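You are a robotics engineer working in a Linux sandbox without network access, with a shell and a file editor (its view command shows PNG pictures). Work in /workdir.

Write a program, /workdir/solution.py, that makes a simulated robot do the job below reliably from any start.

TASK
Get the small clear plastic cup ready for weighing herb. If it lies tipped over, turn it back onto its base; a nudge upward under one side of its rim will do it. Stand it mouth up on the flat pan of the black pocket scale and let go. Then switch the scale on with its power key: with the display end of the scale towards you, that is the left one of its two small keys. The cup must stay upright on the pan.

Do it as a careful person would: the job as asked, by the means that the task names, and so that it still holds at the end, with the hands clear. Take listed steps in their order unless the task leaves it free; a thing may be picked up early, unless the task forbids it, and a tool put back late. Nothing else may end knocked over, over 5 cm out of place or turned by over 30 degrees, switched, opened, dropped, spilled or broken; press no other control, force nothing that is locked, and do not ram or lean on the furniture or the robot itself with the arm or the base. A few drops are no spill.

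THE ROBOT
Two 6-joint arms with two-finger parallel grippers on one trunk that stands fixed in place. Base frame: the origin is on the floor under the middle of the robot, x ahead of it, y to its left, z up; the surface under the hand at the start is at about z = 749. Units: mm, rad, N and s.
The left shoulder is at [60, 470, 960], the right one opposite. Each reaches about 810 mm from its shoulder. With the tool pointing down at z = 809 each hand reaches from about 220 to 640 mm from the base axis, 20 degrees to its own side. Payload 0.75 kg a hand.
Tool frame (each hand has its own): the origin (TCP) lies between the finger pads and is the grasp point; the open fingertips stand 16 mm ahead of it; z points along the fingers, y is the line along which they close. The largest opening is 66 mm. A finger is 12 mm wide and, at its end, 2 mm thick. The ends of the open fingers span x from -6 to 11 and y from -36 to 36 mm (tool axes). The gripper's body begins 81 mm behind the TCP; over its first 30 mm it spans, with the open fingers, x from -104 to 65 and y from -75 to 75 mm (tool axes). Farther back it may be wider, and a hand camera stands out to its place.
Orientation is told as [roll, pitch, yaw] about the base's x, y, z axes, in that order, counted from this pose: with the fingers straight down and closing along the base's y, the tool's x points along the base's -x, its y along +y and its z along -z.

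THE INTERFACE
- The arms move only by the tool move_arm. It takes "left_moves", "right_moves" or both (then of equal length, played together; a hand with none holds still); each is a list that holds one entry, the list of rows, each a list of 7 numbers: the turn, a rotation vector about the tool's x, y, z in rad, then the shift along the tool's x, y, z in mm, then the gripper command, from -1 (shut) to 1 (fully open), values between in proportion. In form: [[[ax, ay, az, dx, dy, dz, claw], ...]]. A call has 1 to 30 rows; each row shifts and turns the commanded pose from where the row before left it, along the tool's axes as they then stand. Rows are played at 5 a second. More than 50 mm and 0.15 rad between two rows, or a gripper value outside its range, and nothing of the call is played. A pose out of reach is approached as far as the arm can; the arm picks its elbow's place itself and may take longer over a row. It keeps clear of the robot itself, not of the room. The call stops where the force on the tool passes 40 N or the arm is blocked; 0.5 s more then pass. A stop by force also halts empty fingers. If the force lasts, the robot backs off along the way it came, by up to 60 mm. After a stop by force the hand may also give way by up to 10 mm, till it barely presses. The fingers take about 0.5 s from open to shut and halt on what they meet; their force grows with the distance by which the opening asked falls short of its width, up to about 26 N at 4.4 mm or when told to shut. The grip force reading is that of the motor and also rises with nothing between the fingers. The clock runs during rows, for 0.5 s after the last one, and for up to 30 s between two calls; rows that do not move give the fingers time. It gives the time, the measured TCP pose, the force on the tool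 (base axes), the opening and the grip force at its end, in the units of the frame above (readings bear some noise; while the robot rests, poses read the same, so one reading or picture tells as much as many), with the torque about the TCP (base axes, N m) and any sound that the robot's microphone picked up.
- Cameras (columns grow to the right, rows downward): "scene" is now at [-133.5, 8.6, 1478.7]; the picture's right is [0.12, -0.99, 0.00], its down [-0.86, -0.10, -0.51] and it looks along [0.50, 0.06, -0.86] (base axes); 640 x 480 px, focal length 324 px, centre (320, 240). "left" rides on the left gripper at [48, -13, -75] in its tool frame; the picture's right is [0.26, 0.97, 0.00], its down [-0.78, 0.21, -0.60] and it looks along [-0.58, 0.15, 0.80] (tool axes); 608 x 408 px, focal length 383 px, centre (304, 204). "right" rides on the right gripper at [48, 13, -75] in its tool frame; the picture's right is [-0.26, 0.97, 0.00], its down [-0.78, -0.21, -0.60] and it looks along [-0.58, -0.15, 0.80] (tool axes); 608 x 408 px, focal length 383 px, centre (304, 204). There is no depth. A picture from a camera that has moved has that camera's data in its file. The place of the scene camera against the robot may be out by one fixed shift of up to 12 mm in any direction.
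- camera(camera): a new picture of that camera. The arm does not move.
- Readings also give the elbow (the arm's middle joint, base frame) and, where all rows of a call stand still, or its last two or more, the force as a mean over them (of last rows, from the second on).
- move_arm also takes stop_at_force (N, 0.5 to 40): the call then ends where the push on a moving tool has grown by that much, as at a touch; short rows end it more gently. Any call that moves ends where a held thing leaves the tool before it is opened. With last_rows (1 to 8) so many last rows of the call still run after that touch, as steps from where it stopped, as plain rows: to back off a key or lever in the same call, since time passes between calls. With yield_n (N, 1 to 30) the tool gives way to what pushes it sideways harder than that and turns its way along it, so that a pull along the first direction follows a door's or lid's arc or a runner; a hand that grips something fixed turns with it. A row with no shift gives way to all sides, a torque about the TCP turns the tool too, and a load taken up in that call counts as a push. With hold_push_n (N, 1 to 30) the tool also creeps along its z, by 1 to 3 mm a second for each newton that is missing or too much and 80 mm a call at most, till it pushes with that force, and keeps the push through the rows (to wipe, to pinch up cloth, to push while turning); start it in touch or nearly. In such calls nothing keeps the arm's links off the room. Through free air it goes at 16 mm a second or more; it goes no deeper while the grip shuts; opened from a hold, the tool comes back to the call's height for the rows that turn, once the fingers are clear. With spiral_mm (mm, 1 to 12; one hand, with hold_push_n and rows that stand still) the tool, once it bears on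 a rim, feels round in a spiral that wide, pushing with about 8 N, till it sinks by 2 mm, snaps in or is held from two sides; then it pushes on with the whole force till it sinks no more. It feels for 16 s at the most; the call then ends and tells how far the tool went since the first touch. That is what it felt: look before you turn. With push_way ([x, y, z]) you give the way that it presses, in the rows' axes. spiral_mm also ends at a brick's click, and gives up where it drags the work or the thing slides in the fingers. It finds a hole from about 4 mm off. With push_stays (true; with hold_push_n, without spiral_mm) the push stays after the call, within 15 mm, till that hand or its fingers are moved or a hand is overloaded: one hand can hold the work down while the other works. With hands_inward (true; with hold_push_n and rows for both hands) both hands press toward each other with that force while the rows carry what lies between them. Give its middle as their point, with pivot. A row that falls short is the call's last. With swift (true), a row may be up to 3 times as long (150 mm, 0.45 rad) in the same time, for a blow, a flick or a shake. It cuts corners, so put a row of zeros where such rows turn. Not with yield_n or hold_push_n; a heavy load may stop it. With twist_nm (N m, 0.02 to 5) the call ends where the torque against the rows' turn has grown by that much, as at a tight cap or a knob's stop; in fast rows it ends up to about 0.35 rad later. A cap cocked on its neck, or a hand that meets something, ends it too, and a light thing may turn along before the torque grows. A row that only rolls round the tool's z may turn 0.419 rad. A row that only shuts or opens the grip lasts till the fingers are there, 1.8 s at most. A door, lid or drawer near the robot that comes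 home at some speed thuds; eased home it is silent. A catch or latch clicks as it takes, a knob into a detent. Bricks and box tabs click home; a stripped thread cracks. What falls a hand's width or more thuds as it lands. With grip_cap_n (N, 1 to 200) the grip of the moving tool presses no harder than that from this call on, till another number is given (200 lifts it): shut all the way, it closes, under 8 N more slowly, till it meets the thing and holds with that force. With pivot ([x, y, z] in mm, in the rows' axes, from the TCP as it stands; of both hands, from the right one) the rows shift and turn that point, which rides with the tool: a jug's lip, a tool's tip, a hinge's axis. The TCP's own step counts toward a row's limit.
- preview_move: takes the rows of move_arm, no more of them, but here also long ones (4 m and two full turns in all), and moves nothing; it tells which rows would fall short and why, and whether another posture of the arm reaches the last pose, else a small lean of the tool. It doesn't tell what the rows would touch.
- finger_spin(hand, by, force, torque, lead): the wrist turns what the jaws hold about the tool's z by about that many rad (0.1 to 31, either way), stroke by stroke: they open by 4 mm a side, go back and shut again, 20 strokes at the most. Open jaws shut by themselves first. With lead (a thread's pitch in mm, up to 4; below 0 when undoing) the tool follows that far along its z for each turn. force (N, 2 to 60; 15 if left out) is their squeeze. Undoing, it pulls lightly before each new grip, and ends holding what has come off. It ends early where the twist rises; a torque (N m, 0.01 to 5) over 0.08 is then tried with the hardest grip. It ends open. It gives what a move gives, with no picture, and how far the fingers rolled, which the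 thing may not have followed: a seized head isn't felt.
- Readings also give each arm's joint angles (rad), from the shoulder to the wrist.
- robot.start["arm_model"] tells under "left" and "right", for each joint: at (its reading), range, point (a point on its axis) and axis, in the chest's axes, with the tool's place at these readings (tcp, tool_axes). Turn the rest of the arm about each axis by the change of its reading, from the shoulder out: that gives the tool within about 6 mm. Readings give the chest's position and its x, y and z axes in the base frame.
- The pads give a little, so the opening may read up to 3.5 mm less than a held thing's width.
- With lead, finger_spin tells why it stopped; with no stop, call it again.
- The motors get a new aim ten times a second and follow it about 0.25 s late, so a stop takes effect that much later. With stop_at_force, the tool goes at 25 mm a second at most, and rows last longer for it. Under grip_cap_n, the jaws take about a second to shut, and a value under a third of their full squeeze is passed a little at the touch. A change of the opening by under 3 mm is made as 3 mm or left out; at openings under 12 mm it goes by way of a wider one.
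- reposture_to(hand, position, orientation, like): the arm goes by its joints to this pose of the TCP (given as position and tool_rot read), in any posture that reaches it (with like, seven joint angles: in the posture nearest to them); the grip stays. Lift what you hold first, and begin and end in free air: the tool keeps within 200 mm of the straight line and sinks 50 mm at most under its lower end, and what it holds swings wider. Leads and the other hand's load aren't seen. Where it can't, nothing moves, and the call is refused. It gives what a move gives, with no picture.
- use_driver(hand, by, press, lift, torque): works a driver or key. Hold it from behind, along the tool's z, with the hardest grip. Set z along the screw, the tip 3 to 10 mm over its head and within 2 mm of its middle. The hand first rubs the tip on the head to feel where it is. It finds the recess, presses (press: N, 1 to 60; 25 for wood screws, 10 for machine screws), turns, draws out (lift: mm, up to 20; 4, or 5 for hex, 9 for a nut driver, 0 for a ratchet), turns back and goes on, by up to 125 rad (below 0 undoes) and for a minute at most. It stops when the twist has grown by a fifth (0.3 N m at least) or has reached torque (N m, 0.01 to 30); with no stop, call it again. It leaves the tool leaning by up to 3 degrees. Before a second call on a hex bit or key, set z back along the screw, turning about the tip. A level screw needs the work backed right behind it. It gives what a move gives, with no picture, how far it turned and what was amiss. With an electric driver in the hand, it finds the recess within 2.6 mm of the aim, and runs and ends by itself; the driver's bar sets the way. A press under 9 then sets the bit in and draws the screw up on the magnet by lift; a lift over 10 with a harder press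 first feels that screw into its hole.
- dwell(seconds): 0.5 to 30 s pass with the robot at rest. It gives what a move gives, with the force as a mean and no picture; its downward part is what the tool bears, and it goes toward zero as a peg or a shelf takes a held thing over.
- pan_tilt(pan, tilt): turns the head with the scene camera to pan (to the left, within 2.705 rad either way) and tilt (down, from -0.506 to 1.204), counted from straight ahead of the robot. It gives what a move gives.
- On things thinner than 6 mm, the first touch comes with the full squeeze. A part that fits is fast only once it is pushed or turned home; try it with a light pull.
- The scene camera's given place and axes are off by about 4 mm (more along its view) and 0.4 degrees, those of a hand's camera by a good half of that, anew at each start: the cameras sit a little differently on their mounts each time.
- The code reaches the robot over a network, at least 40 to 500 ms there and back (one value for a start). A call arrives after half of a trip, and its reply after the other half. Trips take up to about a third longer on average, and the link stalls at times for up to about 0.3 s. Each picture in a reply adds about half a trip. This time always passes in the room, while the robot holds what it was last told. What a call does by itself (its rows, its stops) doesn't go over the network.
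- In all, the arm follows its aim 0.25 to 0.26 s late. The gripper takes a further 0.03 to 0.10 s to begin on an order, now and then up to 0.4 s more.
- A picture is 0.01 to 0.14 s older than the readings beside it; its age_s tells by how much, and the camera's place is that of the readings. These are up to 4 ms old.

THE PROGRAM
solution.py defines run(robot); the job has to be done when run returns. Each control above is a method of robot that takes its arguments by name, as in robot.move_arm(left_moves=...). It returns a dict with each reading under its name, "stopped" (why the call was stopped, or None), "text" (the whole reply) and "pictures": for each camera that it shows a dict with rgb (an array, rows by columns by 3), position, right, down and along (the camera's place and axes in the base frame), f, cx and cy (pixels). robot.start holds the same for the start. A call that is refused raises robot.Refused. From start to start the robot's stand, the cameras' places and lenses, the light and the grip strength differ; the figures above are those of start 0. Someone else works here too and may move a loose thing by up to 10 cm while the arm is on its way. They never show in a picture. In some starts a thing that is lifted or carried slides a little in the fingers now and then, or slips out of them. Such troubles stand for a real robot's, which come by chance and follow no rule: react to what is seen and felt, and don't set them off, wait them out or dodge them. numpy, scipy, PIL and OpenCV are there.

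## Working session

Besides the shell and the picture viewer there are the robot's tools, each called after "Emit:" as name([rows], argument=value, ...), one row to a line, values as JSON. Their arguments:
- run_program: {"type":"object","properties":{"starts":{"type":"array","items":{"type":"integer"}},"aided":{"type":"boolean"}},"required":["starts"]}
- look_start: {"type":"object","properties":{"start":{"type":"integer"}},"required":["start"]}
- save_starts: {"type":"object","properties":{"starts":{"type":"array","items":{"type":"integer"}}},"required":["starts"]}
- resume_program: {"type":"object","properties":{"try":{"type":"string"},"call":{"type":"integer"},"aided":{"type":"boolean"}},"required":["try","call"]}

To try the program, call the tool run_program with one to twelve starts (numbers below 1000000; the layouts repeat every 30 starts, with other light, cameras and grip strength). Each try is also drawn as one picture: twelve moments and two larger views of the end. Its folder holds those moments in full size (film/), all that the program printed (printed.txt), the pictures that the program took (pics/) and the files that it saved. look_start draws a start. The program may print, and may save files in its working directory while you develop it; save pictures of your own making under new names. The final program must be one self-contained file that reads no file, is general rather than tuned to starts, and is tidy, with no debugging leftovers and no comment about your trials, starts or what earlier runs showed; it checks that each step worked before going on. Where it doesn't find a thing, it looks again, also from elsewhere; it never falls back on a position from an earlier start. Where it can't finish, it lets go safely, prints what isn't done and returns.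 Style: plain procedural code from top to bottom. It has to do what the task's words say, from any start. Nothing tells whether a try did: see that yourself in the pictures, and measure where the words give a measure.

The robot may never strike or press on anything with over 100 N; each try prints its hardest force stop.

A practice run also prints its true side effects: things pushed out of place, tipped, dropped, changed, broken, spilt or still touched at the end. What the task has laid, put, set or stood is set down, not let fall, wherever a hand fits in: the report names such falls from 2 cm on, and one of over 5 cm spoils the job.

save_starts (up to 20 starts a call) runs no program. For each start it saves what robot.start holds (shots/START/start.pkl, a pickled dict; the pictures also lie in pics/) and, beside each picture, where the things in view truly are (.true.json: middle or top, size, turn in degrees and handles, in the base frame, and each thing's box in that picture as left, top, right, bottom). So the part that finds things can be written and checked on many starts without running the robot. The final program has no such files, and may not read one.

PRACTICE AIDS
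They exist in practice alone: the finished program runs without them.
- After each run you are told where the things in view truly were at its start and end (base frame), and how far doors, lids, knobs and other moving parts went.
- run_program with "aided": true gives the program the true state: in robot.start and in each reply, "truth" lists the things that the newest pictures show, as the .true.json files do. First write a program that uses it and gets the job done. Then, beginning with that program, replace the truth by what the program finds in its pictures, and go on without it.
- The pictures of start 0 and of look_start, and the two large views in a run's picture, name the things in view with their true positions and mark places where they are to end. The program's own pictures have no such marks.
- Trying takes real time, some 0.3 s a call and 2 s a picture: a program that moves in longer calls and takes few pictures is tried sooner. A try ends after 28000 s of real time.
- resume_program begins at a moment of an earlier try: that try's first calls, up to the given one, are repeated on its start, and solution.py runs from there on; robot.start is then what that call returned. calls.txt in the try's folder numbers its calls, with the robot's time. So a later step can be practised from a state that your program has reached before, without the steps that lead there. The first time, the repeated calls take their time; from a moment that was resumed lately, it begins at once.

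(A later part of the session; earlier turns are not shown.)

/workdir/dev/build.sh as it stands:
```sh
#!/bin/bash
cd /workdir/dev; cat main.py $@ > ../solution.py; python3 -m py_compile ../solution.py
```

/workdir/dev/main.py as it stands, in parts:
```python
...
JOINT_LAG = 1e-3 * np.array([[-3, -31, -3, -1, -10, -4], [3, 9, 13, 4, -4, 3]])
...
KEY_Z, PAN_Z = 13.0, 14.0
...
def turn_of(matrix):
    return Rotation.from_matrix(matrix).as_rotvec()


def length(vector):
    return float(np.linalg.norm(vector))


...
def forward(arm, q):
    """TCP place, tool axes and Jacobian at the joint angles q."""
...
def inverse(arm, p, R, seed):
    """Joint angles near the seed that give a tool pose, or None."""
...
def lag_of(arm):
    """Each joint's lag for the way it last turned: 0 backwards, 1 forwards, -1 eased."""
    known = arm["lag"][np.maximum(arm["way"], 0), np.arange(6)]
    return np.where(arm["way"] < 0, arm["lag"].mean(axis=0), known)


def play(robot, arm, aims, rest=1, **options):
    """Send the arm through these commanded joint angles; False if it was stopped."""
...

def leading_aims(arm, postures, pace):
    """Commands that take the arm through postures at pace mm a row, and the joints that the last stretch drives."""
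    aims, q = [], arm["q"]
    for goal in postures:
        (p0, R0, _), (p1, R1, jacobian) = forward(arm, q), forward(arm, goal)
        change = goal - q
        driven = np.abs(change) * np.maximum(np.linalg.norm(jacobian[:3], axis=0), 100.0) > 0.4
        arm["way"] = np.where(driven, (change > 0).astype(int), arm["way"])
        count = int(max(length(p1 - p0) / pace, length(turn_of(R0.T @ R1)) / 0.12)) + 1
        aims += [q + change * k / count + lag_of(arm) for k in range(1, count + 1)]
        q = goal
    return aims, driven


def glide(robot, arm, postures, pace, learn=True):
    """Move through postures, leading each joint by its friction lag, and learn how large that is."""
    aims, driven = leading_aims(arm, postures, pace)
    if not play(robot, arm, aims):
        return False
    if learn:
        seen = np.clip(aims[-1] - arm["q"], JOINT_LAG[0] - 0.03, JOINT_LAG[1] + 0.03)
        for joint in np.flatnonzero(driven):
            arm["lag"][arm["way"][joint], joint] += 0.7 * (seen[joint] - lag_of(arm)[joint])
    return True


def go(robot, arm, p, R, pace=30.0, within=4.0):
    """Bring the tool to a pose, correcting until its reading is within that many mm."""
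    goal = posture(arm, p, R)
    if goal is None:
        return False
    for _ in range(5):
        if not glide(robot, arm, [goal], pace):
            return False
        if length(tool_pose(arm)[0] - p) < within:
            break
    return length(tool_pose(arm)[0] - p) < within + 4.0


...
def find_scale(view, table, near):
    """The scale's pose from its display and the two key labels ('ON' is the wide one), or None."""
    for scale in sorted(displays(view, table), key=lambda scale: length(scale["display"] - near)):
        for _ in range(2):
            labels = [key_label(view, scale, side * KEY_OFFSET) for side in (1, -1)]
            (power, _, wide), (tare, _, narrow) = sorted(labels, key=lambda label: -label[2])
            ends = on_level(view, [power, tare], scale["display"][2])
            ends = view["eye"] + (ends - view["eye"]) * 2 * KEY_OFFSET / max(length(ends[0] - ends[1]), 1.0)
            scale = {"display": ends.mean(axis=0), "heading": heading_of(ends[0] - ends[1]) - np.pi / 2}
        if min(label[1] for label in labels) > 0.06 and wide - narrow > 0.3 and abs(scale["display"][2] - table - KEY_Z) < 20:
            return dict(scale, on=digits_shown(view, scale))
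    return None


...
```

```bash
cd /workdir; sed -n 660,970p dev/main.py; cat dev/dbg.py; cat dev/sum.sh
```

```text
def reaches(arm, places, R):
    """Whether the tool can come down to these places and pass through them without a wrist flip."""
    postures = []
    for p in [*places, raised(places[0])]:
        postures.append(posture(arm, p, R))
        if postures[-1] is None or np.abs(postures[-1] - postures[0]).max() > 1.6:
            return False
    return True


def brushes(clutter, places, R):
    """Whether a low part of the hand would meet the clutter at one of these places."""
    for p in places:
        for middle, radius in LOW_PARTS:
            gaps = clutter - (p + R @ middle)
            if np.any((np.hypot(gaps[:, 0], gaps[:, 1]) < radius) & (gaps[:, 2] > -10.0)):
                return True
    return False


def move_to_height(robot, arm, z, pace=15.0):
    """Move the tool straight up or down."""
    here, R = tool_pose(arm)
    q = inverse(arm, np.array([here[0], here[1], z]), R, arm["q"] + arm["offset"])
    return q is not None and glide(robot, arm, [q - arm["offset"]], pace, learn=z > here[2])


def bear_down(robot, arm, p, R, depth):
    """Lower the tool to a place and lean on by depth, with the wrist still so that it drags nothing sideways."""
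    touch, push = posture(arm, p, R), posture(arm, p - depth * UP, R)
    if touch is not None and push is not None:
        glide(robot, arm, [touch, np.r_[push[:3], touch[3:]]], 4.0, learn=False)


def lift_off(robot, arm):
    """Raise the tool a little by the shoulder alone, so that it leaves what it presses without dragging it."""
    aim = inverse(arm, *arm["aim"], arm["q"])
    arm["way"][1] = 0
    aim[1] = arm["q"][1] - 0.02 + lag_of(arm)[1]
    play(robot, arm, [aim])


def travel(robot, arm, p, R, within=6.0):
    """Go to a pose, by way of the safe height unless it is close by."""
    here, axes = tool_pose(arm)
    if length((p - here)[:2]) > 30.0 or length(turn_of(axes.T @ R)) > 0.2:
        if here[2] < SAFE_Z - 15.0:
            move_to_height(robot, arm, SAFE_Z, 25.0)
        if p[2] < SAFE_Z and not go(robot, arm, raised(p), R, 40.0, 25.0):
            return False
    return go(robot, arm, p, R, within=within)


def park(robot, arm):
    if not arm["parked"]:
        arm["parked"] = travel(robot, arm, PARKING * [1.0, arm["side"], 1.0], TOOL_DOWN, 30.0)


def calibrate(robot, arm):
    """Learn the camera's mount and the joints' offsets from views of the worktop."""
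    views = []
    for x, y, height, heading, tilt in CALIBRATION_POSES:
        R = attitude(-arm["side"] * np.radians(heading), np.radians(tilt))
        travel(robot, arm, WORK_MIDDLE + [x, -arm["side"] * y, height], R, 30.0)
        views.append(look(robot, arm))
        if len(views) >= 4:
            fit_mount(arm, views)
            if fit_offsets(arm, views):
                return
    raise Unfinished(f"the {arm['name']} arm could not be calibrated")


def take_over(robot, arms, arm):
    """Make this the working arm, first in the list, with the other one out of the way."""
    arms.sort(key=lambda other: other is not arm)
    park(robot, arms[1])
    arm["parked"] = False
    if arm["table"] is None:
        calibrate(robot, arm)


def choose(robot, arms, plans):
    """The arm and attitude of the first plan (arm, attitude, places) in reach, clear of clutter if one is."""
    for arm, R, places in sorted(plans, key=lambda plan: brushes(arms[0]["clutter"], plan[2], plan[1])):
        if reaches(arm, places, R):
            take_over(robot, arms, arm)
            return arm, R
    return None, None


def overhand(arms):
    """Arms and attitudes with the hand reaching across the worktop and its camera looking straight down."""
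    return [(arm, attitude(-arm["side"] * np.radians(heading), TILT))
            for arm in arms for heading in (85, 78, 92, 71, 100, 64, 110, 125, 50, 30, 10)]


def lookout(spot, height, R):
    """The tool place at this height from which the camera has a spot ahead of the fingers."""
    return np.array([spot[0], spot[1], TABLE_Z + height]) - 40.0 * level(heading_of(R[:, 2]))


def places_to_look(robot, near, area):
    """Spots and heights: where a thing should be, what the scene camera suggests, then all round."""
    if near is not None:
        yield near, 120.0
    for place in rough_places(robot.camera(camera="scene")["pictures"]["scene"], area):
        yield place, 130.0
    for x, y in SEARCH_STEPS:
        yield (WORK_MIDDLE if near is None else near) + [x, y, 0.0], 190.0


def seek(robot, arms, name, find, near, area):
    """A thing and the view that shows it, from a hand camera above it."""
    for spot, height in places_to_look(robot, near, area):
        arm, R = choose(robot, arms, [(arm, R, [lookout(spot, height, R)]) for arm, R in overhand(arms)])
        if arm:
            travel(robot, arm, lookout(spot, height, R), R, 15.0)
            set_jaws(robot, arm, FULL_OPENING)
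            view = look(robot, arm)
            thing = find(view, arm["table"], spot)
            if thing:
                return thing, view
    raise Unfinished(f"the {name} is nowhere to be seen")


# ---------------------------------------------------------------- righting the cup

def nudge_route(cup, R):
    """Tool places: above the cup, before its mouth, up under its rim, and on over its base's edge."""
    mouth = level(heading_of(cup["axis"]))
    top = cup["centre"] + cup["axis"] * CUP_HEIGHT / 2 + CUP_RIM_R * np.cross(cup["axis"], np.cross(UP, mouth))
    steps = ((12, 38), (12, -21), (-2, -21), (-13, -11), (-26, -4), (-42, 0))
    return [top + out * mouth + up * UP - R @ TIP_CORNER for out, up in steps]


def right_cup(robot, arms, cup):
    """Tip the lying cup onto its base with a fingertip; returns where to look for it next."""
    push = heading_of(-cup["axis"])
    attitudes = [attitude(push + np.radians(skew), TILT) for skew in sorted(range(-63, 64, 7), key=abs)]
    arm, R = choose(robot, arms, [(arm, R, nudge_route(cup, R))
                                  for some in (attitudes[:11], attitudes[11:]) for arm in arms for R in some])
    if not arm:
        raise Unfinished("neither hand reaches into the cup's mouth")
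    set_jaws(robot, arm, 0.0)
    if not travel(robot, arm, nudge_route(cup, R)[0], R):
        return cup["centre"]
    seen = find_cup(look(robot, arm), arm["table"], cup["centre"])
    if not seen or length(seen["centre"] - cup["centre"]) > 12.0 or seen["axis"] @ cup["axis"] < 0.97:
        return (seen or cup)["centre"]
    route = nudge_route(seen, R)
    if reaches(arm, route, R) and go(robot, arm, route[1], R, 15.0, 2.0):
        glide(robot, arm, [posture(arm, p, R) for p in route[2:]], 6.0, learn=False)
    move_to_height(robot, arm, SAFE_Z)
    return seen["centre"] + 2 * CUP_BASE_R * level(push)


# ---------------------------------------------------------------- moving the cup

def holding_place(foot, R):
    """Where the tool is when it holds, by the rim, a cup that stands on this spot."""
    return foot + CUP_HEIGHT * UP - R @ RIM_IN_HAND


def holds_cup(arm):
    return arm["claw"] < -0.99 and 2 * CUP_BASE_R < arm["width"] < 2 * CUP_RIM_R + 4.0


def pick_up(robot, arm, cup, R):
    """Grip the standing cup across its rim; returns the spot it stands on, or None."""
    set_jaws(robot, arm, 2 * CUP_RIM_R + 16.0)
    if not travel(robot, arm, holding_place(foot_of(cup), R) + 35.0 * UP, R, 4.0):
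        return None
    seen = find_cup(look(robot, arm), arm["table"], cup["centre"])
    if not seen or length(seen["centre"] - cup["centre"]) > 15.0 or seen["axis"][2] < UPRIGHT:
        return None
    grip = holding_place(foot_of(seen), R)
    if not (go(robot, arm, grip + 16.0 * UP, R, 15.0, 2.5) and go(robot, arm, grip, R, 10.0, 2.0)):
        return None
    set_jaws(robot, arm, 0.0, grip_cap_n=5.0)
    return foot_of(seen) if holds_cup(arm) else None


def carrying_z(arm, R):
    return holding_place(UP * (arm["table"] + CARRY_HEIGHT), R)[2]


def carry(robot, arm, p, R):
    """Take the held cup, just high enough to clear the scale, to above a tool place."""
    z = carrying_z(arm, R)
    if tool_pose(arm)[0][2] < z - 6.0 and not move_to_height(robot, arm, z, 10.0):
        return False
    return holds_cup(arm) and go(robot, arm, np.array([p[0], p[1], z]), R, 20.0, 7.0) and holds_cup(arm)


def scale_viewpoint(arm, scale, R):
    """The tool place from which the camera sees the display past the held cup and the fingers."""
    eye = UP * carrying_z(arm, R) + R @ arm["camera"][0]
    ray = R @ arm["camera"][1] @ [0.45 * arm["side"], -0.3, 1.0]
    return UP * carrying_z(arm, R) + scale["display"] - eye - ray * (scale["display"][2] - eye[2]) / ray[2]


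def let_go(robot, arm, p, R):
    """Set a held cup down with the tool at this pose, open the fingers and withdraw upwards."""
    if holds_cup(arm):
        bear_down(robot, arm, p, R, 2.5)
    set_jaws(robot, arm, min(arm["width"] + 20.0, FULL_OPENING))
    if tool_pose(arm)[0][2] < SAFE_Z - 15.0:
        move_to_height(robot, arm, SAFE_Z)


def move_cup(robot, arms, cup, scale):
    """Put the standing cup on the pan, or back if the scale has gone; returns where to look for it next."""
    feet = [foot + lift * UP for foot in (foot_of(cup), pan_of(scale)) for lift in (-4.0, 35.0)]
    arm, R = choose(robot, arms, [(arm, R, [holding_place(foot, R) for foot in feet]) for arm, R in overhand(arms)])
    if not arm:
        raise Unfinished("neither hand reaches both the cup and the pan")
    spot = pick_up(robot, arm, cup, R)
    if spot is None:
        let_go(robot, arm, holding_place(foot_of(cup), R), R)
        return cup["centre"]
    viewpoint = scale_viewpoint(arm, scale, R)
    if not reaches(arm, [viewpoint], R):
        spot = pan_of(scale)
    elif carry(robot, arm, viewpoint, R):
        seen = find_scale(look(robot, arm), arm["table"], scale["display"])
        if seen and reaches(arm, [holding_place(pan_of(seen), R)], R):
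            spot = pan_of(seen)
    p = holding_place(spot, R)
    if holds_cup(arm) and carry(robot, arm, p, R):
        p = spot - held_foot(look(robot, arm))
        go(robot, arm, p + 8.0 * UP, R, 10.0, 1.5)
    let_go(robot, arm, p, R)
    return tool_pose(arm)[0]


def stands_on_pan(cup, scale, within):
    miss = foot_of(cup) - pan_of(scale)
    return cup["axis"][2] > 0.98 and length(miss[:2]) < within and abs(miss[2]) < 7.0


# ---------------------------------------------------------------- switching on

def key_place(scale, R, height):
    """Where the tool is with its fingertip over the key's inner side; at its outer side the scale would rock."""
    return scale_points(scale, -1.0, KEY_OFFSET - 1.0, height) - R @ TIP_CORNER


def switch_on(robot, arms, scale, depth):
    """Press the power key once, unless the display shows digits; returns whether it does afterwards.

    The shut fingers lean away from the cup, which also lets the camera read the display free of glare.
    """
    attitudes = [attitude(scale["heading"] + np.radians(skew), KEY_LEAN) for skew in (170, 180, 160, 150, 195, 135)]
    arm, R = choose(robot, arms, [(arm, R, [key_place(scale, R, 28.0), key_place(scale, R, -depth)])
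                                  for arm in arms for R in attitudes])
    if not arm:
        raise Unfinished("neither hand reaches the power key")
    set_jaws(robot, arm, 0.0)
    if not travel(robot, arm, key_place(scale, R, 28.0), R, 3.0):
        return False
    seen = find_scale(look(robot, arm), arm["table"], scale["display"])
    if not seen or length(seen["display"] - scale["display"]) > 10.0:
        return False
    if not seen["on"] and go(robot, arm, key_place(seen, R, 8.0), R, 10.0, 1.5):
        bear_down(robot, arm, key_place(seen, R, 0.0), R, depth)
        lift_off(robot, arm)
        go(robot, arm, key_place(seen, R, 28.0), R, 15.0, 6.0)
        seen = find_scale(look(robot, arm), arm["table"], seen["display"])
    return bool(seen and seen["on"])


# ---------------------------------------------------------------- the job

def run(robot):
    """Look at how things stand and take the step that is due, until none is."""
    arms = [make_arm(robot, name) for name in ("right", "left")]
    cup_place = scale_place = None
    scale_on, depth, due = False, 6.0, 0
    try:
        for _ in range(16):
            cup, view = seek(robot, arms, "cup", find_cup, cup_place, CUP_AREA)
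            cup_place = cup["centre"]
            if cup["axis"][2] < UPRIGHT:
                due = 0
                cup_place = right_cup(robot, arms, cup)
                continue
            due = 1
            scale = find_scale(view, arms[0]["table"], cup_place)
            scale = scale or seek(robot, arms, "scale", find_scale, scale_place, DISPLAY_AREA)[0]
            scale_place = scale["display"]
            if not stands_on_pan(cup, scale, 7.0 if scale_on else 5.0):
                cup_place = move_cup(robot, arms, cup, scale)
            elif not scale_on:
                due = 2
                scale_on = switch_on(robot, arms, scale, depth)
                depth = min(depth + 3.0, 14.0)
            else:
                print("The cup stands on the pan and the scale is on.")
                break
        else:
            raise Unfinished("the same steps failed again and again")
    except (Unfinished, robot.Refused) as trouble:
        print(f"Not done: {', '.join(STEPS[due:])} ({trouble}).")
        here, R = tool_pose(arms[0])
        let_go(robot, arms[0], np.array([here[0], here[1], TABLE_Z + CUP_HEIGHT]), R)
    park(robot, arms[0])


import pickle
np.set_printoptions(suppress=True, precision=1, linewidth=200)
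LOGF = open('log.txt', 'w')
TRUTH = {}
VIEWS = []
CALLS = [0]
def say(*a):
    print(f'[{CALLS[0]}]', ' '.join(map(str, a)).replace('np.float64', '').replace('array', ''), file=LOGF, flush=True)
def _t(name):
    t = TRUTH.get(name)
    return t and (t.get('centre'), t.get('tilt'), t.get('yaw'))
def _spy(robot):
    cam, mv = robot.camera, robot.move_arm
    def camera(**kw):
        r = cam(**kw); CALLS[0] += 1
        for t in r.get('truth', []):
            old = TRUTH.get(t['name'])
            if t['name'] in ('pocket scale', 'kitchen timer') and old and length(np.subtract(old['centre'], t['centre'])) > 3:
                say('MOVED', t['name'], old['centre'], t['centre'], t['yaw'])
            TRUTH[t['name']] = t
        return r
    def move_arm(**kw):
        r = mv(**kw); CALLS[0] += 1
        if r['stopped'] or 'short by' in r['text']: say('STOP', r['stopped'], r['text'][:300].replace('\n', ' | '))
        return r
    robot.camera, robot.move_arm = camera, move_arm
def _wrap(name, tell):
    f = globals()[name]
    def g(*a, **k):
        r = f(*a, **k); tell(r, *a); return r
    globals()[name] = g
def _look(v, robot, arm):
    VIEWS.append((CALLS[0], {k: x for k, x in arm.items()}, {k: (x.astype(np.uint8) if k == 'rgb' else x) for k, x in v.items() if k not in ('grey', 'smooth', 'free')}, dict(TRUTH)))
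_wrap('look', _look)
_wrap('find_cup', lambda c, *a: say('  cup', c and (c['centre'], round(np.degrees(heading_of(c['axis']))), round(float(c['axis'][2]), 2), round(float(c['rating']), 2), round(c['shown'], 2)), 'true', _t('weighing cup')))
_wrap('find_scale', lambda s, *a: say('  scale', s and (s['display'], round(float(np.degrees(s['heading'])), 1), s['on']), 'true', _t('pocket scale')))
_wrap('held_foot', lambda f, v: say('  held', None if f is None else v['R'].T @ (f + CUP_HEIGHT * UP), v['width'], _t('weighing cup')))
_wrap('calibrate', lambda r, robot, arm: say('calibrated', arm['name'], np.degrees(arm['offset']), round(arm['table'], 1), arm['mount']))
_wrap('choose', lambda r, *a: say('choose', __import__('sys')._getframe(2).f_code.co_name, len(a[1][0]['clutter']), r[0] and (r[0]['name'], round(np.degrees(heading_of(r[1][:, 0]))))))
_wrap('go', lambda r, robot, arm, p, *a: r or say('  GO FAILED', p, tool_pose(arm)[0] - p))
_wrap('pick_up', lambda r, robot, arm, *a: say('picked', r, arm['width']))
_wrap('stands_on_pan', lambda r, c, s, w: say('on pan', r, c['centre'] - UP * 17.5 - pan_of(s)))
_wrap('bear_down', lambda r, robot, arm, p, *a: say('  bore', tool_pose(arm)[0] - p))
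_wrap('lift_off', lambda r, robot, arm: say('  lifted', tool_pose(arm)[0]))
_run = run
def run(robot):
    _spy(robot)
    try:
        _run(robot)
    finally:
        pickle.dump(VIEWS, open('views.pkl', 'wb'))
#!/bin/bash
for d in /workdir/runs/$1_*; do echo "$(basename $d): calls $(tail -1 $d/calls.txt | cut -d' ' -f1) | $(grep -h 'held' $d/log.txt | sed 's/.*held \(\[[^]]*\]\).*/\1/' | tr '\n' ' ')| $(grep 'on pan True' $d/log.txt | tail -1 | sed 's/.*True//') | $(head -c 150 $d/printed.txt | tr '\n' ' ')"; grep -hE "STOP|MOVED|FAILED|None|left" $d/log.txt | grep -v "true None" | cut -c1-260; done
```

```bash
cd /workdir; python3 - <<'E'
import re
s=open('dev/main.py').read()
old=s[s.index('def leading_aims'):s.index('def go(robot')]
new='''def glide(robot, arm, postures, pace, learn=True):
    """Move through postures at pace mm a row, leading each joint by its friction lag, and learn that lag."""
    aims, q = [], arm["q"]
    for goal in postures:
        (p0, R0, _), (p1, R1, jacobian) = forward(arm, q), forward(arm, goal)
        change = goal - q
        driven = np.abs(change) * np.maximum(np.linalg.norm(jacobian[:3], axis=0), 100.0) > 0.4
        arm["way"] = np.where(driven, (change > 0).astype(int), arm["way"])
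        count = int(max(length(p1 - p0) / pace, length(turn_of(R0.T @ R1)) / 0.12)) + 1
        aims += [q + change * k / count + lag_of(arm) for k in range(1, count + 1)]
        q = goal
    if not play(robot, arm, aims):
        return False
    if learn:
        seen = np.clip(aims[-1] - arm["q"], JOINT_LAG[0] - 0.03, JOINT_LAG[1] + 0.03)
        for joint in np.flatnonzero(driven):
            arm["lag"][arm["way"][joint], joint] += 0.7 * (seen[joint] - lag_of(arm)[joint])
    return True


'''
s=s.replace(old,new)
s=s.replace('''        if min(label[1] for label in labels) > 0.06 and wide - narrow > 0.3 and abs(scale["display"][2] - table - KEY_Z) < 20:
''','''        legible = min(label[1] for label in labels) > 0.06 and wide - narrow > 0.3
        if legible and abs(scale["display"][2] - table - KEY_Z) < 20.0:
''')
s=s.replace('''    aim = inverse(arm, *arm["aim"], arm["q"])
    arm["way"][1] = 0
    aim[1] = arm["q"][1] - 0.02 + lag_of(arm)[1]
    play(robot, arm, [aim])
''','''    aim = inverse(arm, *arm["aim"], arm["q"])
    if aim is not None:
        arm["way"][1] = 0
        aim[1] = arm["q"][1] - 0.02 + lag_of(arm)[1]
        play(robot, arm, [aim])
''')
open('dev/main.py','w').write(s)
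E
awk 'length>120' dev/main.py; dev/build.sh dbg.py; python3 -m pyflakes dev/main.py 2>&1 | head
```

```text
python3.13: No module named pyflakes
```

Emit:
run_program(starts=[101,102,103,104,105,106,107,108,109,110])

```text
start 101: the program ran to its end; ended at 104 s after 64 calls; force stops 0; side effects: none; picture: runs/028_start101/film.png
truly, at the start (base frame, mm): weighing cup middle [413.0, 14.0, 767.0], turned -158.0 degrees; scale pan top [442.0, -100.0, 763.0], turned -90.0 degrees; pocket scale middle [430.0, -100.0, 756.0], turned -90.0 degrees; dial middle [400.0, 110.0, 797.0], turned to -0.0 degrees (shut 0.0, open 355.0); kitchen timer middle [400.0, 110.0, 766.0], turned -90.0 degrees; wooden pestle middle [663.0, -323.0, 766.0], turned 16.0 degrees; sealed sachet middle [764.0, -181.0, 797.0], turned -94.0 degrees; sealed sachet middle [763.0, -163.0, 797.0], turned -94.0 degrees; sealed sachet middle [765.0, -185.0, 796.0], turned -94.0 degrees; sealed sachet middle [763.0, -155.0, 797.0], turned -94.0 degrees; sealed sachet middle [766.0, -177.0, 796.0], turned -94.0 degrees; sealed sachet middle [764.0, -159.0, 796.0], turned -94.0 degrees; sealed sachet middle [766.0, -173.0, 797.0], turned -94.0 degrees; sealed sachet middle [766.0, -168.0, 797.0], turned -94.0 degrees; sealed sachet middle [763.0, -151.0, 796.0], turned -94.0 degrees; sealed sachet middle [765.0, -146.0, 797.0], turned -94.0 degrees
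truly, at the end (base frame, mm): weighing cup middle [441.0, -101.0, 781.0], turned -116.0 degrees; scale pan top [443.0, -100.0, 763.0], turned -90.0 degrees; scale power key middle [406.0, -82.0, 761.0], slid to -0.0 (shut 0.0, open 1.0); dial middle [400.0, 110.0, 797.0], turned to -0.0 degrees (shut 0.0, open 355.0); scale tare key middle [406.0, -118.0, 761.0], slid to -0.0 (shut 0.0, open 1.0); kitchen timer middle [400.0, 110.0, 766.0], turned -90.0 degrees; pocket scale middle [430.0, -100.0, 756.0], turned -90.0 degrees; tea bag middle [560.0, 245.0, 753.0]; sponge middle [565.0, 455.0, 765.0]; wooden pestle middle [663.0, -323.0, 766.0], turned 16.0 degrees
truly, parts that move: dial turns from 0 (shut) to 355 (open) degrees: -0 at the start, -0 to -0 on the way, -0 at the end; scale power key slides from 0 (shut) to 1 (open) mm: -0 at the start, -0 to 1 on the way, -0 at the end; scale tare key slides from 0 (shut) to 1 (open) mm: -0 at the start, -0 to -0 on the way, -0 at the end
The cup stands on the pan and the scale is on.

start 102: the program ran to its end; ended at 99 s after 64 calls; force stops 0; side effects: none; picture: runs/028_start102/film.png
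truly, at the start (base frame, mm): weighing cup middle [363.0, 64.0, 767.0], turned -158.0 degrees; scale pan top [392.0, -50.0, 763.0], turned -90.0 degrees; scale power key middle [356.0, -32.0, 761.0], slid to -0.0 (shut 0.0, open 1.0); dial middle [350.0, 160.0, 797.0], turned to -0.0 degrees (shut 0.0, open 355.0); kitchen timer middle [350.0, 160.0, 766.0], turned -90.0 degrees; scale tare key middle [356.0, -68.0, 761.0], slid to -0.0 (shut 0.0, open 1.0); pocket scale middle [380.0, -50.0, 756.0], turned -90.0 degrees; tea bag middle [510.0, 295.0, 753.0]; spare plastic liner sheet middle [565.0, 121.0, 749.0], its own corners [[455.0, 206.0, 749.0], [455.0, 36.0, 749.0], [675.0, 36.0, 750.0], [675.0, 206.0, 749.0]], 100% lying open; tea bag middle [600.0, 285.0, 753.0]; sponge middle [515.0, 505.0, 765.0]; open filter bag middle [700.0, 345.0, 784.0]; filling beaker middle [700.0, 345.0, 772.0], turned -90.0 degrees; sealed sachet middle [723.0, 13.0, 797.0], turned -94.0 degrees; sealed sachet middle [722.0, 9.0, 797.0], turned -94.0 degrees
truly, at the end (base frame, mm): weighing cup middle [393.0, -50.0, 781.0], turned -116.0 degrees; scale pan top [393.0, -50.0, 763.0], turned -90.0 degrees; dial middle [350.0, 160.0, 797.0], turned to -0.0 degrees (shut 0.0, open 355.0); kitchen timer middle [350.0, 160.0, 766.0], turned -90.0 degrees; tea bag middle [510.0, 295.0, 753.0]; pocket scale middle [380.0, -50.0, 756.0], turned -90.0 degrees; sponge middle [515.0, 505.0, 765.0]; wooden mortar middle [596.0, -474.0, 805.0], turned -90.0 degrees; wooden pestle middle [613.0, -273.0, 766.0], turned 16.0 degrees; tea bag middle [600.0, 285.0, 753.0]; spare plastic liner sheet middle [565.0, 121.0, 749.0], its own corners [[455.0, 206.0, 749.0], [455.0, 36.0,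 749.0], [675.0, 36.0, 750.0], [675.0, 206.0, 749.0]], 100% lying open
truly, parts that move: scale power key slides from 0 (shut) to 1 (open) mm: -0 at the start, -0 to 1 on the way, -0 at the end; dial turns from 0 (shut) to 355 (open) degrees: -0 at the start, -0 to -0 on the way, -0 at the end; scale tare key slides from 0 (shut) to 1 (open) mm: -0 at the start, -0 to -0 on the way, -0 at the end
The cup stands on the pan and the scale is on.

start 103: the program ran to its end; ended at 107 s after 68 calls; force stops 0; side effects: none; picture: runs/028_start103/film.png
truly, at the start (base frame, mm): weighing cup middle [463.0, 65.0, 767.0], turned -158.0 degrees; scale pan top [493.0, -50.0, 763.0], turned -90.0 degrees; scale power key middle [456.0, -32.0, 761.0], slid to -0.0 (shut 0.0, open 1.0); dial middle [450.0, 160.0, 797.0], turned to -0.0 degrees (shut 0.0, open 355.0); kitchen timer middle [450.0, 160.0, 766.0], turned -90.0 degrees; scale tare key middle [456.0, -68.0, 761.0], slid to -0.0 (shut 0.0, open 1.0); pocket scale middle [480.0, -50.0, 756.0], turned -90.0 degrees; tea bag middle [610.0, 295.0, 753.0]; spare plastic liner sheet middle [665.0, 121.0, 749.0], its own corners [[555.0, 206.0, 749.0], [555.0, 36.0, 749.0], [775.0, 37.0, 750.0], [775.0, 206.0, 749.0]], 100% lying open
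truly, at the end (base frame, mm): weighing cup middle [495.0, -47.0, 781.0], turned -117.0 degrees; scale pan top [493.0, -50.0, 763.0], turned -90.0 degrees; dial middle [450.0, 160.0, 797.0], turned to -0.0 degrees (shut 0.0, open 355.0); kitchen timer middle [450.0, 160.0, 766.0], turned -90.0 degrees; scale tare key middle [456.0, -67.0, 761.0], slid to -0.0 (shut 0.0, open 1.0); pocket scale middle [480.0, -50.0, 756.0], turned -90.0 degrees; tea bag middle [610.0, 295.0, 753.0]
truly, parts that move: scale power key slides from 0 (shut) to 1 (open) mm: -0 at the start, -0 to 1 on the way, -0 at the end; dial turns from 0 (shut) to 355 (open) degrees: -0 at the start, -0 to -0 on the way, -0 at the end; scale tare key slides from 0 (shut) to 1 (open) mm: -0 at the start, -0 to -0 on the way, -0 at the end
The cup stands on the pan and the scale is on.

start 104: the program ran to its end; ended at 95 s after 58 calls; force stops 0; side effects: none; picture: runs/028_start104/film.png
truly, at the start (base frame, mm): weighing cup middle [363.0, 14.0, 767.0], turned -158.0 degrees; scale pan top [392.0, -100.0, 763.0], turned -90.0 degrees; dial middle [350.0, 110.0, 797.0], turned to -0.0 degrees (shut 0.0, open 355.0); kitchen timer middle [350.0, 110.0, 766.0], turned -90.0 degrees; pocket scale middle [380.0, -100.0, 756.0], turned -90.0 degrees; tea bag middle [510.0, 245.0, 753.0]; spare plastic liner sheet middle [565.0, 71.0, 749.0], its own corners [[455.0, 156.0, 749.0], [455.0, -14.0, 749.0], [675.0, -14.0, 750.0], [675.0, 156.0, 749.0]], 100% lying open; wooden pestle middle [613.0, -323.0, 766.0], turned 16.0 degrees; tea bag middle [600.0, 235.0, 753.0]; sealed sachet middle [713.0, -163.0, 797.0], turned -94.0 degrees; sealed sachet middle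 [714.0, -181.0, 797.0], turned -94.0 degrees; sealed sachet middle [715.0, -185.0, 796.0], turned -94.0 degrees; sealed sachet middle [713.0, -155.0, 797.0], turned -94.0 degrees; sealed sachet middle [714.0, -159.0, 796.0], turned -94.0 degrees; sealed sachet middle [716.0, -177.0, 796.0], turned -94.0 degrees; sealed sachet middle [713.0, -151.0, 796.0], turned -94.0 degrees
truly, at the end (base frame, mm): weighing cup middle [394.0, -100.0, 781.0], turned -113.0 degrees; scale pan top [393.0, -100.0, 763.0], turned -90.0 degrees; dial middle [350.0, 110.0, 797.0], turned to -0.0 degrees (shut 0.0, open 355.0); scale tare key middle [356.0, -118.0, 761.0], slid to -0.0 (shut 0.0, open 1.0); kitchen timer middle [350.0, 110.0, 766.0], turned -90.0 degrees; pocket scale middle [380.0, -100.0, 756.0], turned -90.0 degrees; tea bag middle [510.0, 245.0, 753.0]; sponge middle [515.0, 455.0, 765.0]; wooden pestle middle [613.0, -323.0, 766.0], turned 16.0 degrees; tea bag middle [600.0, 235.0, 753.0]; wooden mortar middle [596.0, -524.0, 805.0], turned -90.0 degrees
truly, parts that move: dial turns from 0 (shut) to 355 (open) degrees: -0 at the start, -0 to -0 on the way, -0 at the end; scale power key slides from 0 (shut) to 1 (open) mm: -0 at the start, -0 to 1 on the way, -0 at the end; scale tare key slides from 0 (shut) to 1 (open) mm: -0 at the start, -0 to -0 on the way, -0 at the end
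The cup stands on the pan and the scale is on.

start 105: the program ran to its end; ended at 91 s after 63 calls; force stops 0; side effects: none; picture: runs/028_start105/film.png
truly, at the start (base frame, mm): weighing cup middle [413.0, 14.0, 767.0], turned -158.0 degrees; scale pan top [442.0, -100.0, 763.0], turned -90.0 degrees; scale power key middle [406.0, -82.0, 761.0], slid to -0.0 (shut 0.0, open 1.0); dial middle [400.0, 110.0, 797.0], turned to -0.0 degrees (shut 0.0, open 355.0); kitchen timer middle [400.0, 110.0, 766.0], turned -90.0 degrees; tea bag middle [560.0, 245.0, 753.0]; spare plastic liner sheet middle [615.0, 71.0, 749.0], its own corners [[505.0, 156.0, 749.0], [505.0, -14.0, 749.0], [725.0, -14.0, 750.0], [725.0, 156.0, 749.0]], 100% lying open; pocket scale middle [430.0, -100.0, 756.0], turned -90.0 degrees; scale tare key middle [406.0, -118.0, 761.0], slid to -0.0 (shut 0.0, open 1.0); tea bag middle [650.0, 235.0, 753.0]; sponge middle [565.0, 455.0, 765.0]; open filter bag middle [750.0, 295.0, 784.0]; filling beaker middle [750.0, 295.0, 772.0], turned -90.0 degrees; wooden pestle middle [663.0, -323.0, 766.0], turned 16.0 degrees; sealed sachet middle [773.0, -37.0, 797.0], turned -94.0 degrees; sealed sachet middle [772.0, -41.0, 797.0], turned -94.0 degrees
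truly, at the end (base frame, mm): weighing cup middle [445.0, -100.0, 781.0], turned -119.0 degrees; scale pan top [442.0, -100.0, 763.0], turned -90.0 degrees; scale power key middle [406.0, -82.0, 761.0], slid to -0.0 (shut 0.0, open 1.0); dial middle [400.0, 110.0, 797.0], turned to -0.0 degrees (shut 0.0, open 355.0); scale tare key middle [406.0, -118.0, 761.0], slid to -0.0 (shut 0.0, open 1.0); kitchen timer middle [400.0, 110.0, 766.0], turned -90.0 degrees; pocket scale middle [430.0, -100.0, 756.0], turned -90.0 degrees; tea bag middle [560.0, 245.0, 753.0]; sponge middle [565.0, 455.0, 765.0]
truly, parts that move: scale power key slides from 0 (shut) to 1 (open) mm: -0 at the start, -0 to 1 on the way, -0 at the end; dial turns from 0 (shut) to 355 (open) degrees: -0 at the start, -0 to -0 on the way, -0 at the end; scale tare key slides from 0 (shut) to 1 (open) mm: -0 at the start, -0 to -0 on the way, -0 at the end
The cup stands on the pan and the scale is on.

start 106: the program ran to its end; ended at 98 s after 59 calls; force stops 0; side effects: none; picture: runs/028_start106/film.png
truly, at the start (base frame, mm): weighing cup middle [363.0, 64.0, 767.0], turned -158.0 degrees; scale pan top [392.0, -50.0, 763.0], turned -90.0 degrees; dial middle [350.0, 160.0, 797.0], turned to -0.0 degrees (shut 0.0, open 355.0); pocket scale middle [380.0, -50.0, 756.0], turned -90.0 degrees; kitchen timer middle [350.0, 160.0, 766.0], turned -90.0 degrees; wooden pestle middle [613.0, -273.0, 766.0], turned 16.0 degrees; spare plastic liner sheet middle [565.0, 121.0, 749.0], its own corners [[455.0, 206.0, 749.0], [455.0, 36.0, 749.0], [675.0, 36.0, 750.0], [675.0, 206.0, 749.0]], 100% lying open; tea bag middle [510.0, 295.0, 753.0]; sealed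 sachet middle [713.0, -113.0, 797.0], turned -94.0 degrees; sealed sachet middle [714.0, -131.0, 797.0], turned -94.0 degrees; sealed sachet middle [715.0, -135.0, 796.0], turned -94.0 degrees; sealed sachet middle [713.0, -105.0, 797.0], turned -94.0 degrees; sealed sachet middle [716.0, -127.0, 796.0], turned -94.0 degrees; sealed sachet middle [714.0, -109.0, 796.0], turned -94.0 degrees; sealed sachet middle [716.0, -123.0, 797.0], turned -94.0 degrees; sealed sachet middle [713.0, -101.0, 796.0], turned -94.0 degrees
truly, at the end (base frame, mm): weighing cup middle [395.0, -49.0, 781.0], turned -114.0 degrees; scale pan top [393.0, -50.0, 763.0], turned -90.0 degrees; dial middle [350.0, 160.0, 797.0], turned to -0.0 degrees (shut 0.0, open 355.0); kitchen timer middle [350.0, 160.0, 766.0], turned -90.0 degrees; tea bag middle [510.0, 295.0, 753.0]; pocket scale middle [380.0, -50.0, 756.0], turned -90.0 degrees; sponge middle [515.0, 505.0, 765.0]; tea bag middle [600.0, 285.0, 753.0]; wooden mortar middle [596.0, -474.0, 805.0], turned -90.0 degrees; wooden pestle middle [613.0, -273.0, 766.0], turned 16.0 degrees; spare plastic liner sheet middle [565.0, 121.0, 749.0], its own corners [[455.0, 206.0, 749.0], [455.0, 36.0, 749.0], [675.0, 36.0, 750.0], [675.0, 206.0, 749.0]], 100% lying open
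truly, parts that move: dial turns from 0 (shut) to 355 (open) degrees: -0 at the start, -0 to -0 on the way, -0 at the end; scale power key slides from 0 (shut) to 1 (open) mm: -0 at the start, -0 to 1 on the way, -0 at the end; scale tare key slides from 0 (shut) to 1 (open) mm: -0 at the start, -0 to -0 on the way, -0 at the end
The cup stands on the pan and the scale is on.

start 107: the program ran to its end; ended at 105 s after 80 calls; force stops 0; side effects: none; picture: runs/028_start107/film.png
truly, at the start (base frame, mm): weighing cup middle [463.0, 64.0, 767.0], turned -158.0 degrees; scale pan top [492.0, -50.0, 763.0], turned -90.0 degrees; dial middle [450.0, 160.0, 797.0], turned to -0.0 degrees (shut 0.0, open 355.0); kitchen timer middle [450.0, 160.0, 766.0], turned -90.0 degrees; scale tare key middle [456.0, -68.0, 761.0], slid to -0.0 (shut 0.0, open 1.0); pocket scale middle [480.0, -50.0, 756.0], turned -90.0 degrees; tea bag middle [610.0, 295.0, 753.0]; spare plastic liner sheet middle [665.0, 121.0, 749.0], its own corners [[555.0, 206.0, 749.0], [555.0, 36.0, 749.0], [775.0, 36.0, 750.0], [775.0, 206.0, 749.0]], 100% lying open; tea bag middle [700.0, 285.0, 753.0]
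truly, at the end (base frame, mm): weighing cup middle [494.0, -50.0, 781.0], turned -115.0 degrees; scale pan top [493.0, -50.0, 763.0], turned -90.0 degrees; dial middle [450.0, 160.0, 797.0], turned to -0.0 degrees (shut 0.0, open 355.0); kitchen timer middle [450.0, 160.0, 766.0], turned -90.0 degrees; scale tare key middle [456.0, -68.0, 761.0], slid to -0.0 (shut 0.0, open 1.0); tea bag middle [610.0, 295.0, 753.0]; pocket scale middle [480.0, -50.0, 756.0], turned -90.0 degrees
truly, parts that move: dial turns from 0 (shut) to 355 (open) degrees: -0 at the start, -0 to -0 on the way, -0 at the end; scale tare key slides from 0 (shut) to 1 (open) mm: -0 at the start, -0 to -0 on the way, -0 at the end; scale power key slides from 0 (shut) to 1 (open) mm: -0 at the start, -0 to 1 on the way, -0 at the end
The cup stands on the pan and the scale is on.

start 108: the program ran to its end; ended at 112 s after 63 calls; force stops 0; side effects: none; picture: runs/028_start108/film.png
truly, at the start (base frame, mm): weighing cup middle [363.0, 15.0, 767.0], turned -158.0 degrees; scale pan top [393.0, -100.0, 763.0], turned -90.0 degrees; dial middle [350.0, 110.0, 797.0], turned to -0.0 degrees (shut 0.0, open 355.0); kitchen timer middle [350.0, 110.0, 766.0], turned -90.0 degrees; pocket scale middle [380.0, -100.0, 756.0], turned -90.0 degrees; wooden pestle middle [613.0, -323.0, 766.0], turned 16.0 degrees; sealed sachet middle [714.0, -181.0, 797.0], turned -94.0 degrees; sealed sachet middle [715.0, -185.0, 796.0], turned -94.0 degrees; spare plastic liner sheet middle [565.0, 71.0, 749.0], its own corners [[455.0, 156.0, 749.0], [455.0, -14.0, 749.0], [675.0, -13.0, 750.0], [675.0, 156.0, 749.0]], 100% lying open; sealed sachet middle [716.0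, -177.0, 796.0], turned -94.0 degrees; sealed sachet middle [713.0, -163.0, 797.0], turned -94.0 degrees; sealed sachet middle [716.0, -173.0, 797.0], turned -94.0 degrees; sealed sachet middle [716.0, -168.0, 797.0], turned -94.0 degrees; sealed sachet middle [714.0, -159.0, 796.0], turned -94.0 degrees; sealed sachet middle [713.0, -154.0, 797.0], turned -94.0 degrees; tea bag middle [510.0, 245.0, 753.0]
truly, at the end (base frame, mm): weighing cup middle [390.0, -98.0, 781.0], turned -115.0 degrees; scale pan top [393.0, -100.0, 763.0], turned -91.0 degrees; scale power key middle [357.0, -81.0, 761.0], slid to -0.0 (shut 0.0, open 1.0); dial middle [350.0, 110.0, 797.0], turned to -0.0 degrees (shut 0.0, open 355.0); scale tare key middle [356.0, -117.0, 761.0], slid to -0.0 (shut 0.0, open 1.0); kitchen timer middle [350.0, 110.0, 766.0], turned -90.0 degrees; pocket scale middle [380.0, -99.0, 756.0], turned -91.0 degrees; tea bag middle [510.0, 245.0, 753.0]; sponge middle [515.0, 455.0, 765.0]; wooden pestle middle [613.0, -323.0, 766.0], turned 16.0 degrees; tea bag middle [600.0, 235.0, 753.0]; wooden mortar middle [596.0, -524.0, 805.0], turned -90.0 degrees
truly, parts that move: dial turns from 0 (shut) to 355 (open) degrees: -0 at the start, -0 to -0 on the way, -0 at the end; scale power key slides from 0 (shut) to 1 (open) mm: -0 at the start, -0 to 1 on the way, -0 at the end; scale tare key slides from 0 (shut) to 1 (open) mm: -0 at the start, -0 to -0 on the way, -0 at the end
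The cup stands on the pan and the scale is on.

start 109: the program ran to its end; ended at 78 s after 59 calls; force stops 0; side effects: none; picture: runs/028_start109/film.png
truly, at the start (base frame, mm): weighing cup middle [413.0, 14.0, 767.0], turned -158.0 degrees; scale pan top [442.0, -100.0, 763.0], turned -90.0 degrees; scale power key middle [406.0, -82.0, 761.0], slid to -0.0 (shut 0.0, open 1.0); scale tare key middle [406.0, -118.0, 761.0], slid to -0.0 (shut 0.0, open 1.0); pocket scale middle [430.0, -100.0, 756.0], turned -90.0 degrees; dial middle [400.0, 110.0, 797.0], turned to -0.0 degrees (shut 0.0, open 355.0); kitchen timer middle [400.0, 110.0, 766.0], turned -90.0 degrees; tea bag middle [560.0, 245.0, 753.0]; wooden pestle middle [663.0, -323.0, 766.0], turned 16.0 degrees; spare plastic liner sheet middle [615.0, 71.0, 749.0], its own corners [[505.0, 156.0, 749.0], [505.0, -14.0, 749.0], [725.0, -14.0, 750.0], [725.0, 156.0, 749.0]], 100% lying open; sealed sachet middle [765.0, -146.0, 797.0], turned -94.0 degrees; sealed sachet middle [765.0, -138.0, 797.0], turned -94.0 degrees; sealed sachet middle [766.0, -134.0, 797.0], turned -94.0 degrees; sealed sachet middle [765.0, -125.0, 795.0], turned -94.0 degrees; sealed sachet middle [766.0, -120.0, 797.0], turned -94.0 degrees; sealed sachet middle [766.0, -112.0, 796.0], turned -94.0 degrees
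truly, at the end (base frame, mm): weighing cup middle [441.0, -99.0, 781.0], turned -114.0 degrees; scale pan top [443.0, -100.0, 763.0], turned -90.0 degrees; scale power key middle [406.0, -82.0, 761.0], slid to -0.0 (shut 0.0, open 1.0); dial middle [400.0, 110.0, 797.0], turned to -0.0 degrees (shut 0.0, open 355.0); kitchen timer middle [400.0, 110.0, 766.0], turned -90.0 degrees; scale tare key middle [406.0, -118.0, 761.0], slid to -0.0 (shut 0.0, open 1.0); pocket scale middle [430.0, -100.0, 756.0], turned -90.0 degrees; tea bag middle [560.0, 245.0, 753.0]; sponge middle [565.0, 455.0, 765.0]
truly, parts that move: scale power key slides from 0 (shut) to 1 (open) mm: -0 at the start, -0 to 1 on the way, -0 at the end; scale tare key slides from 0 (shut) to 1 (open) mm: -0 at the start, -0 to -0 on the way, -0 at the end; dial turns from 0 (shut) to 355 (open) degrees: -0 at the start, -0 to -0 on the way, -0 at the end
The cup stands on the pan and the scale is on.

start 110: the program ran to its end; ended at 90 s after 61 calls; force stops 0; side effects: none; picture: runs/028_start110/film.png
truly, at the start (base frame, mm): weighing cup middle [413.0, 14.0, 767.0], turned -158.0 degrees; scale pan top [442.0, -100.0, 763.0], turned -90.0 degrees; scale power key middle [406.0, -82.0, 761.0], slid to -0.0 (shut 0.0, open 1.0); dial middle [400.0, 110.0, 797.0], turned to -0.0 degrees (shut 0.0, open 355.0); scale tare key middle [406.0, -118.0, 761.0], slid to -0.0 (shut 0.0, open 1.0); pocket scale middle [430.0, -100.0, 756.0], turned -90.0 degrees; kitchen timer middle [400.0, 110.0, 766.0], turned -90.0 degrees; tea bag middle [560.0, 245.0, 753.0]; wooden pestle middle [663.0, -323.0, 766.0], turned 16.0 degrees; spare plastic liner sheet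 middle [615.0, 71.0, 749.0], its own corners [[505.0, 156.0, 749.0], [505.0, -14.0, 749.0], [725.0, -14.0, 750.0], [725.0, 156.0, 749.0]], 100% lying open; tea bag middle [650.0, 235.0, 753.0]
truly, at the end (base frame, mm): weighing cup middle [443.0, -99.0, 781.0], turned -111.0 degrees; scale pan top [443.0, -100.0, 763.0], turned -90.0 degrees; scale power key middle [406.0, -82.0, 761.0], slid to -0.0 (shut 0.0, open 1.0); dial middle [400.0, 110.0, 797.0], turned to -0.0 degrees (shut 0.0, open 355.0); kitchen timer middle [400.0, 110.0, 766.0], turned -90.0 degrees; scale tare key middle [406.0, -118.0, 761.0], slid to -0.0 (shut 0.0, open 1.0); pocket scale middle [430.0, -100.0, 756.0], turned -90.0 degrees; tea bag middle [560.0, 245.0, 753.0]; sponge middle [565.0, 455.0, 765.0]; tea bag middle [650.0, 235.0, 753.0]
truly, parts that move: scale power key slides from 0 (shut) to 1 (open) mm: -0 at the start, -0 to 1 on the way, -0 at the end; dial turns from 0 (shut) to 355 (open) degrees: -0 at the start, -0 to -0 on the way, -0 at the end; scale tare key slides from 0 (shut) to 1 (open) mm: -0 at the start, -0 to -0 on the way, -0 at the end
The cup stands on the pan and the scale is on.
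```

```bash
cd /workdir; dev/sum.sh 028; ls runs/028_start107 runs/028_start107/pics runs/028_start107/film; cat runs/028_start107/log.txt | cut -c1-200; cat dev/mont.py
```

```text
028_start101: calls 64 | [ 4.7  0.  -0.5] |  [-1.8 -2.5  0.7] | The cup stands on the pan and the scale is on. 
[40]   held [ 4.7  0.  -0.5] 37.4 None
028_start102: calls 64 | [ 1.3 -0.1 -0.5] |  [ 0.  -1.   0.1] | The cup stands on the pan and the scale is on. 
[40]   held [ 1.3 -0.1 -0.5] 37.8 None
028_start103: calls 68 | [ 3.1 -0.   0.4] |  [2.5 1.  1.2] | The cup stands on the pan and the scale is on. 
[38]   held [ 3.1 -0.   0.4] 38.2 None
028_start104: calls 58 | [ 4.1 -0.   0.8] |  [ 1.  -0.3  0.7] | The cup stands on the pan and the scale is on. 
[37]   held [ 4.1 -0.   0.8] 38.3 None
028_start105: calls 63 | [ 2.4  0.2 -2.7] |  [ 2.4 -0.5  0.6] | The cup stands on the pan and the scale is on. 
[37]   held [ 2.4  0.2 -2.7] 36.2 None
028_start106: calls 59 | [ 3.2  0.1 -0.1] |  [ 1.9  0.4 -0.3] | The cup stands on the pan and the scale is on. 
[37]   held [ 3.2  0.1 -0.1] 38.3 None
028_start107: calls 80 | [ 2.7 -0.5  0.2] |  [ 1.6 -0.7  0.1] | The cup stands on the pan and the scale is on. 
[43]   held [ 2.7 -0.5  0.2] 38.4 None
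[62]   GO FAILED [461.9 -36.4 787.9] [1.3 1.9 6. ]
028_start108: calls 63 | [2.  0.  1.1] |  [-3.   0.8  1.4] | The cup stands on the pan and the scale is on. 
[38]   held [2.  0.  1.1] 38.2 None
028_start109: calls 59 | [ 2.9  0.1 -0.9] |  [-1.9  0.5  0.5] | The cup stands on the pan and the scale is on. 
[38]   held [ 2.9  0.1 -0.9] 38.1 None
028_start110: calls 61 | [ 2.1  0.1 -0. ] |  [-0.2 -0.   0.9] | The cup stands on the pan and the scale is on. 
[39]   held [ 2.1  0.1 -0. ] 38.5 None
runs/028_start107:
calls.txt
film
film.png
log.txt
pics
printed.txt
solution.py
views.pkl

runs/028_start107/film:
00_0s.png
01_6s.png
02_16s.png
03_23s.png
04_33s.png
05_44s.png
06_56s.png
07_68s.png
08_80s.png
09_87s.png
10_100s.png
11_105s.png

runs/028_start107/pics:
000_left.json
000_left.png
000_right.json
000_right.png
000_scene.json
000_scene.png
001_scene.json
001_scene.png
005_right.json
005_right.png
007_right.json
007_right.png
009_right.json
009_right.png
011_right.json
011_right.png
014_right.json
014_right.png
018_right.json
018_right.png
026_right.json
026_right.png
027_scene.json
027_scene.png
029_right.json
029_right.png
034_right.json
034_right.png
048_right.json
048_right.png
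051_right.json
051_right.png
063_right.json
063_right.png
068_right.json
068_right.png
079_right.json
079_right.png
084_right.json
084_right.png
090_right.json
090_right.png
095_right.json
095_right.png
[10] calibrated right [ 0.   0.1  0.1 -0.9 -0.9 -1.1] 749.4 [ 3.1  0.3 -1.3]
[10] choose seek 119 ('right', 85)
[12]   cup (([466.9,  63. , 766.3]), -82, 0.17, 0.99, 1.0) true None
[12] choose right_cup 119 ('right', 91)
[15]   cup (([467.1,  62.9, 766.9]), -82, 0.17, 0.99, 0.78) true None
[19] choose seek 119 ('right', 85)
[22]   cup (([461.9,  97.5, 768.1]), -10, 1.0, 0.94, 1.0) true None
[22]   scale None true None
[23] choose seek 129 ('right', 85)
[25]   scale (([460.1, -51.7, 762. ]), 0.6, False) true None
[25] on pan False [-34.7 148.8 -12.4]
[25] choose move_cup 129 ('right', 71)
[29]   cup (([462.1,  97.7, 767.1]), -100, 1.0, 0.94, 1.0) true None
[38] picked [462.1  97.7 749.6] 38.8
[41]   scale (([460.5, -51.8, 763.1]), 0.6, False) true None
[43]   held [ 2.7 -0.5  0.2] 38.4 None
[48]   bore [ 0.8 -0.5 -1.9]
[50] choose seek 97 ('right', 85)
[53]   cup (([498.4, -51.9, 781.9]), 28, 1.0, 1.0, 1.0) true None
[53]   scale (([460.3, -51.7, 763.7]), 0.4, False) true None
[53] on pan True [ 1.6 -0.4 -0.3]
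[53] choose switch_on 97 ('right', 170)
[57]   scale (([459.9, -52.9, 762.1]), 0.3, False) true None
[62]   GO FAILED [461.9 -36.4 787.9] [1.3 1.9 6. ]
[62] choose seek 117 ('right', 85)
[66]   cup (([498.4, -52. , 781.7]), 35, 1.0, 0.99, 1.0) true None
[66]   scale (([460. , -51.6, 762.3]), 0.4, False) true None
[66] on pan True [ 1.8 -0.6  1. ]
[66] choose switch_on 117 ('right', 170)
[70]   scale (([459.7, -53. , 761.8]), 0.3, False) true None
[72]   bore [ 1.9  1.4 -1.2]
[73]   lifted [464.7 -33.7 784.9]
[75]   scale (([459.4, -53. , 762.1]), 0.4, True) true None
[75] choose seek 144 ('right', 85)
[79]   cup (([498.4, -52. , 781.9]), 37, 1.0, 1.0, 1.0) true None
[79]   scale (([460.3, -51.7, 763.3]), 0.5, True) true None
[79] on pan True [ 1.6 -0.7  0.1]
import sys,glob
from PIL import Image, ImageDraw
out=sys.argv[1]; cols=int(sys.argv[2]); fs=sys.argv[3:]
w,h=608,408
im=Image.new('RGB',(w*cols,h*((len(fs)+cols-1)//cols)))
for j,f in enumerate(fs):
    a=Image.open(f).convert('RGB').resize((w,h)); ImageDraw.Draw(a).text((3,3),f[-40:],fill=(255,255,0))
    im.paste(a,((j%cols)*w,(j//cols)*h))
im.save(out)
```

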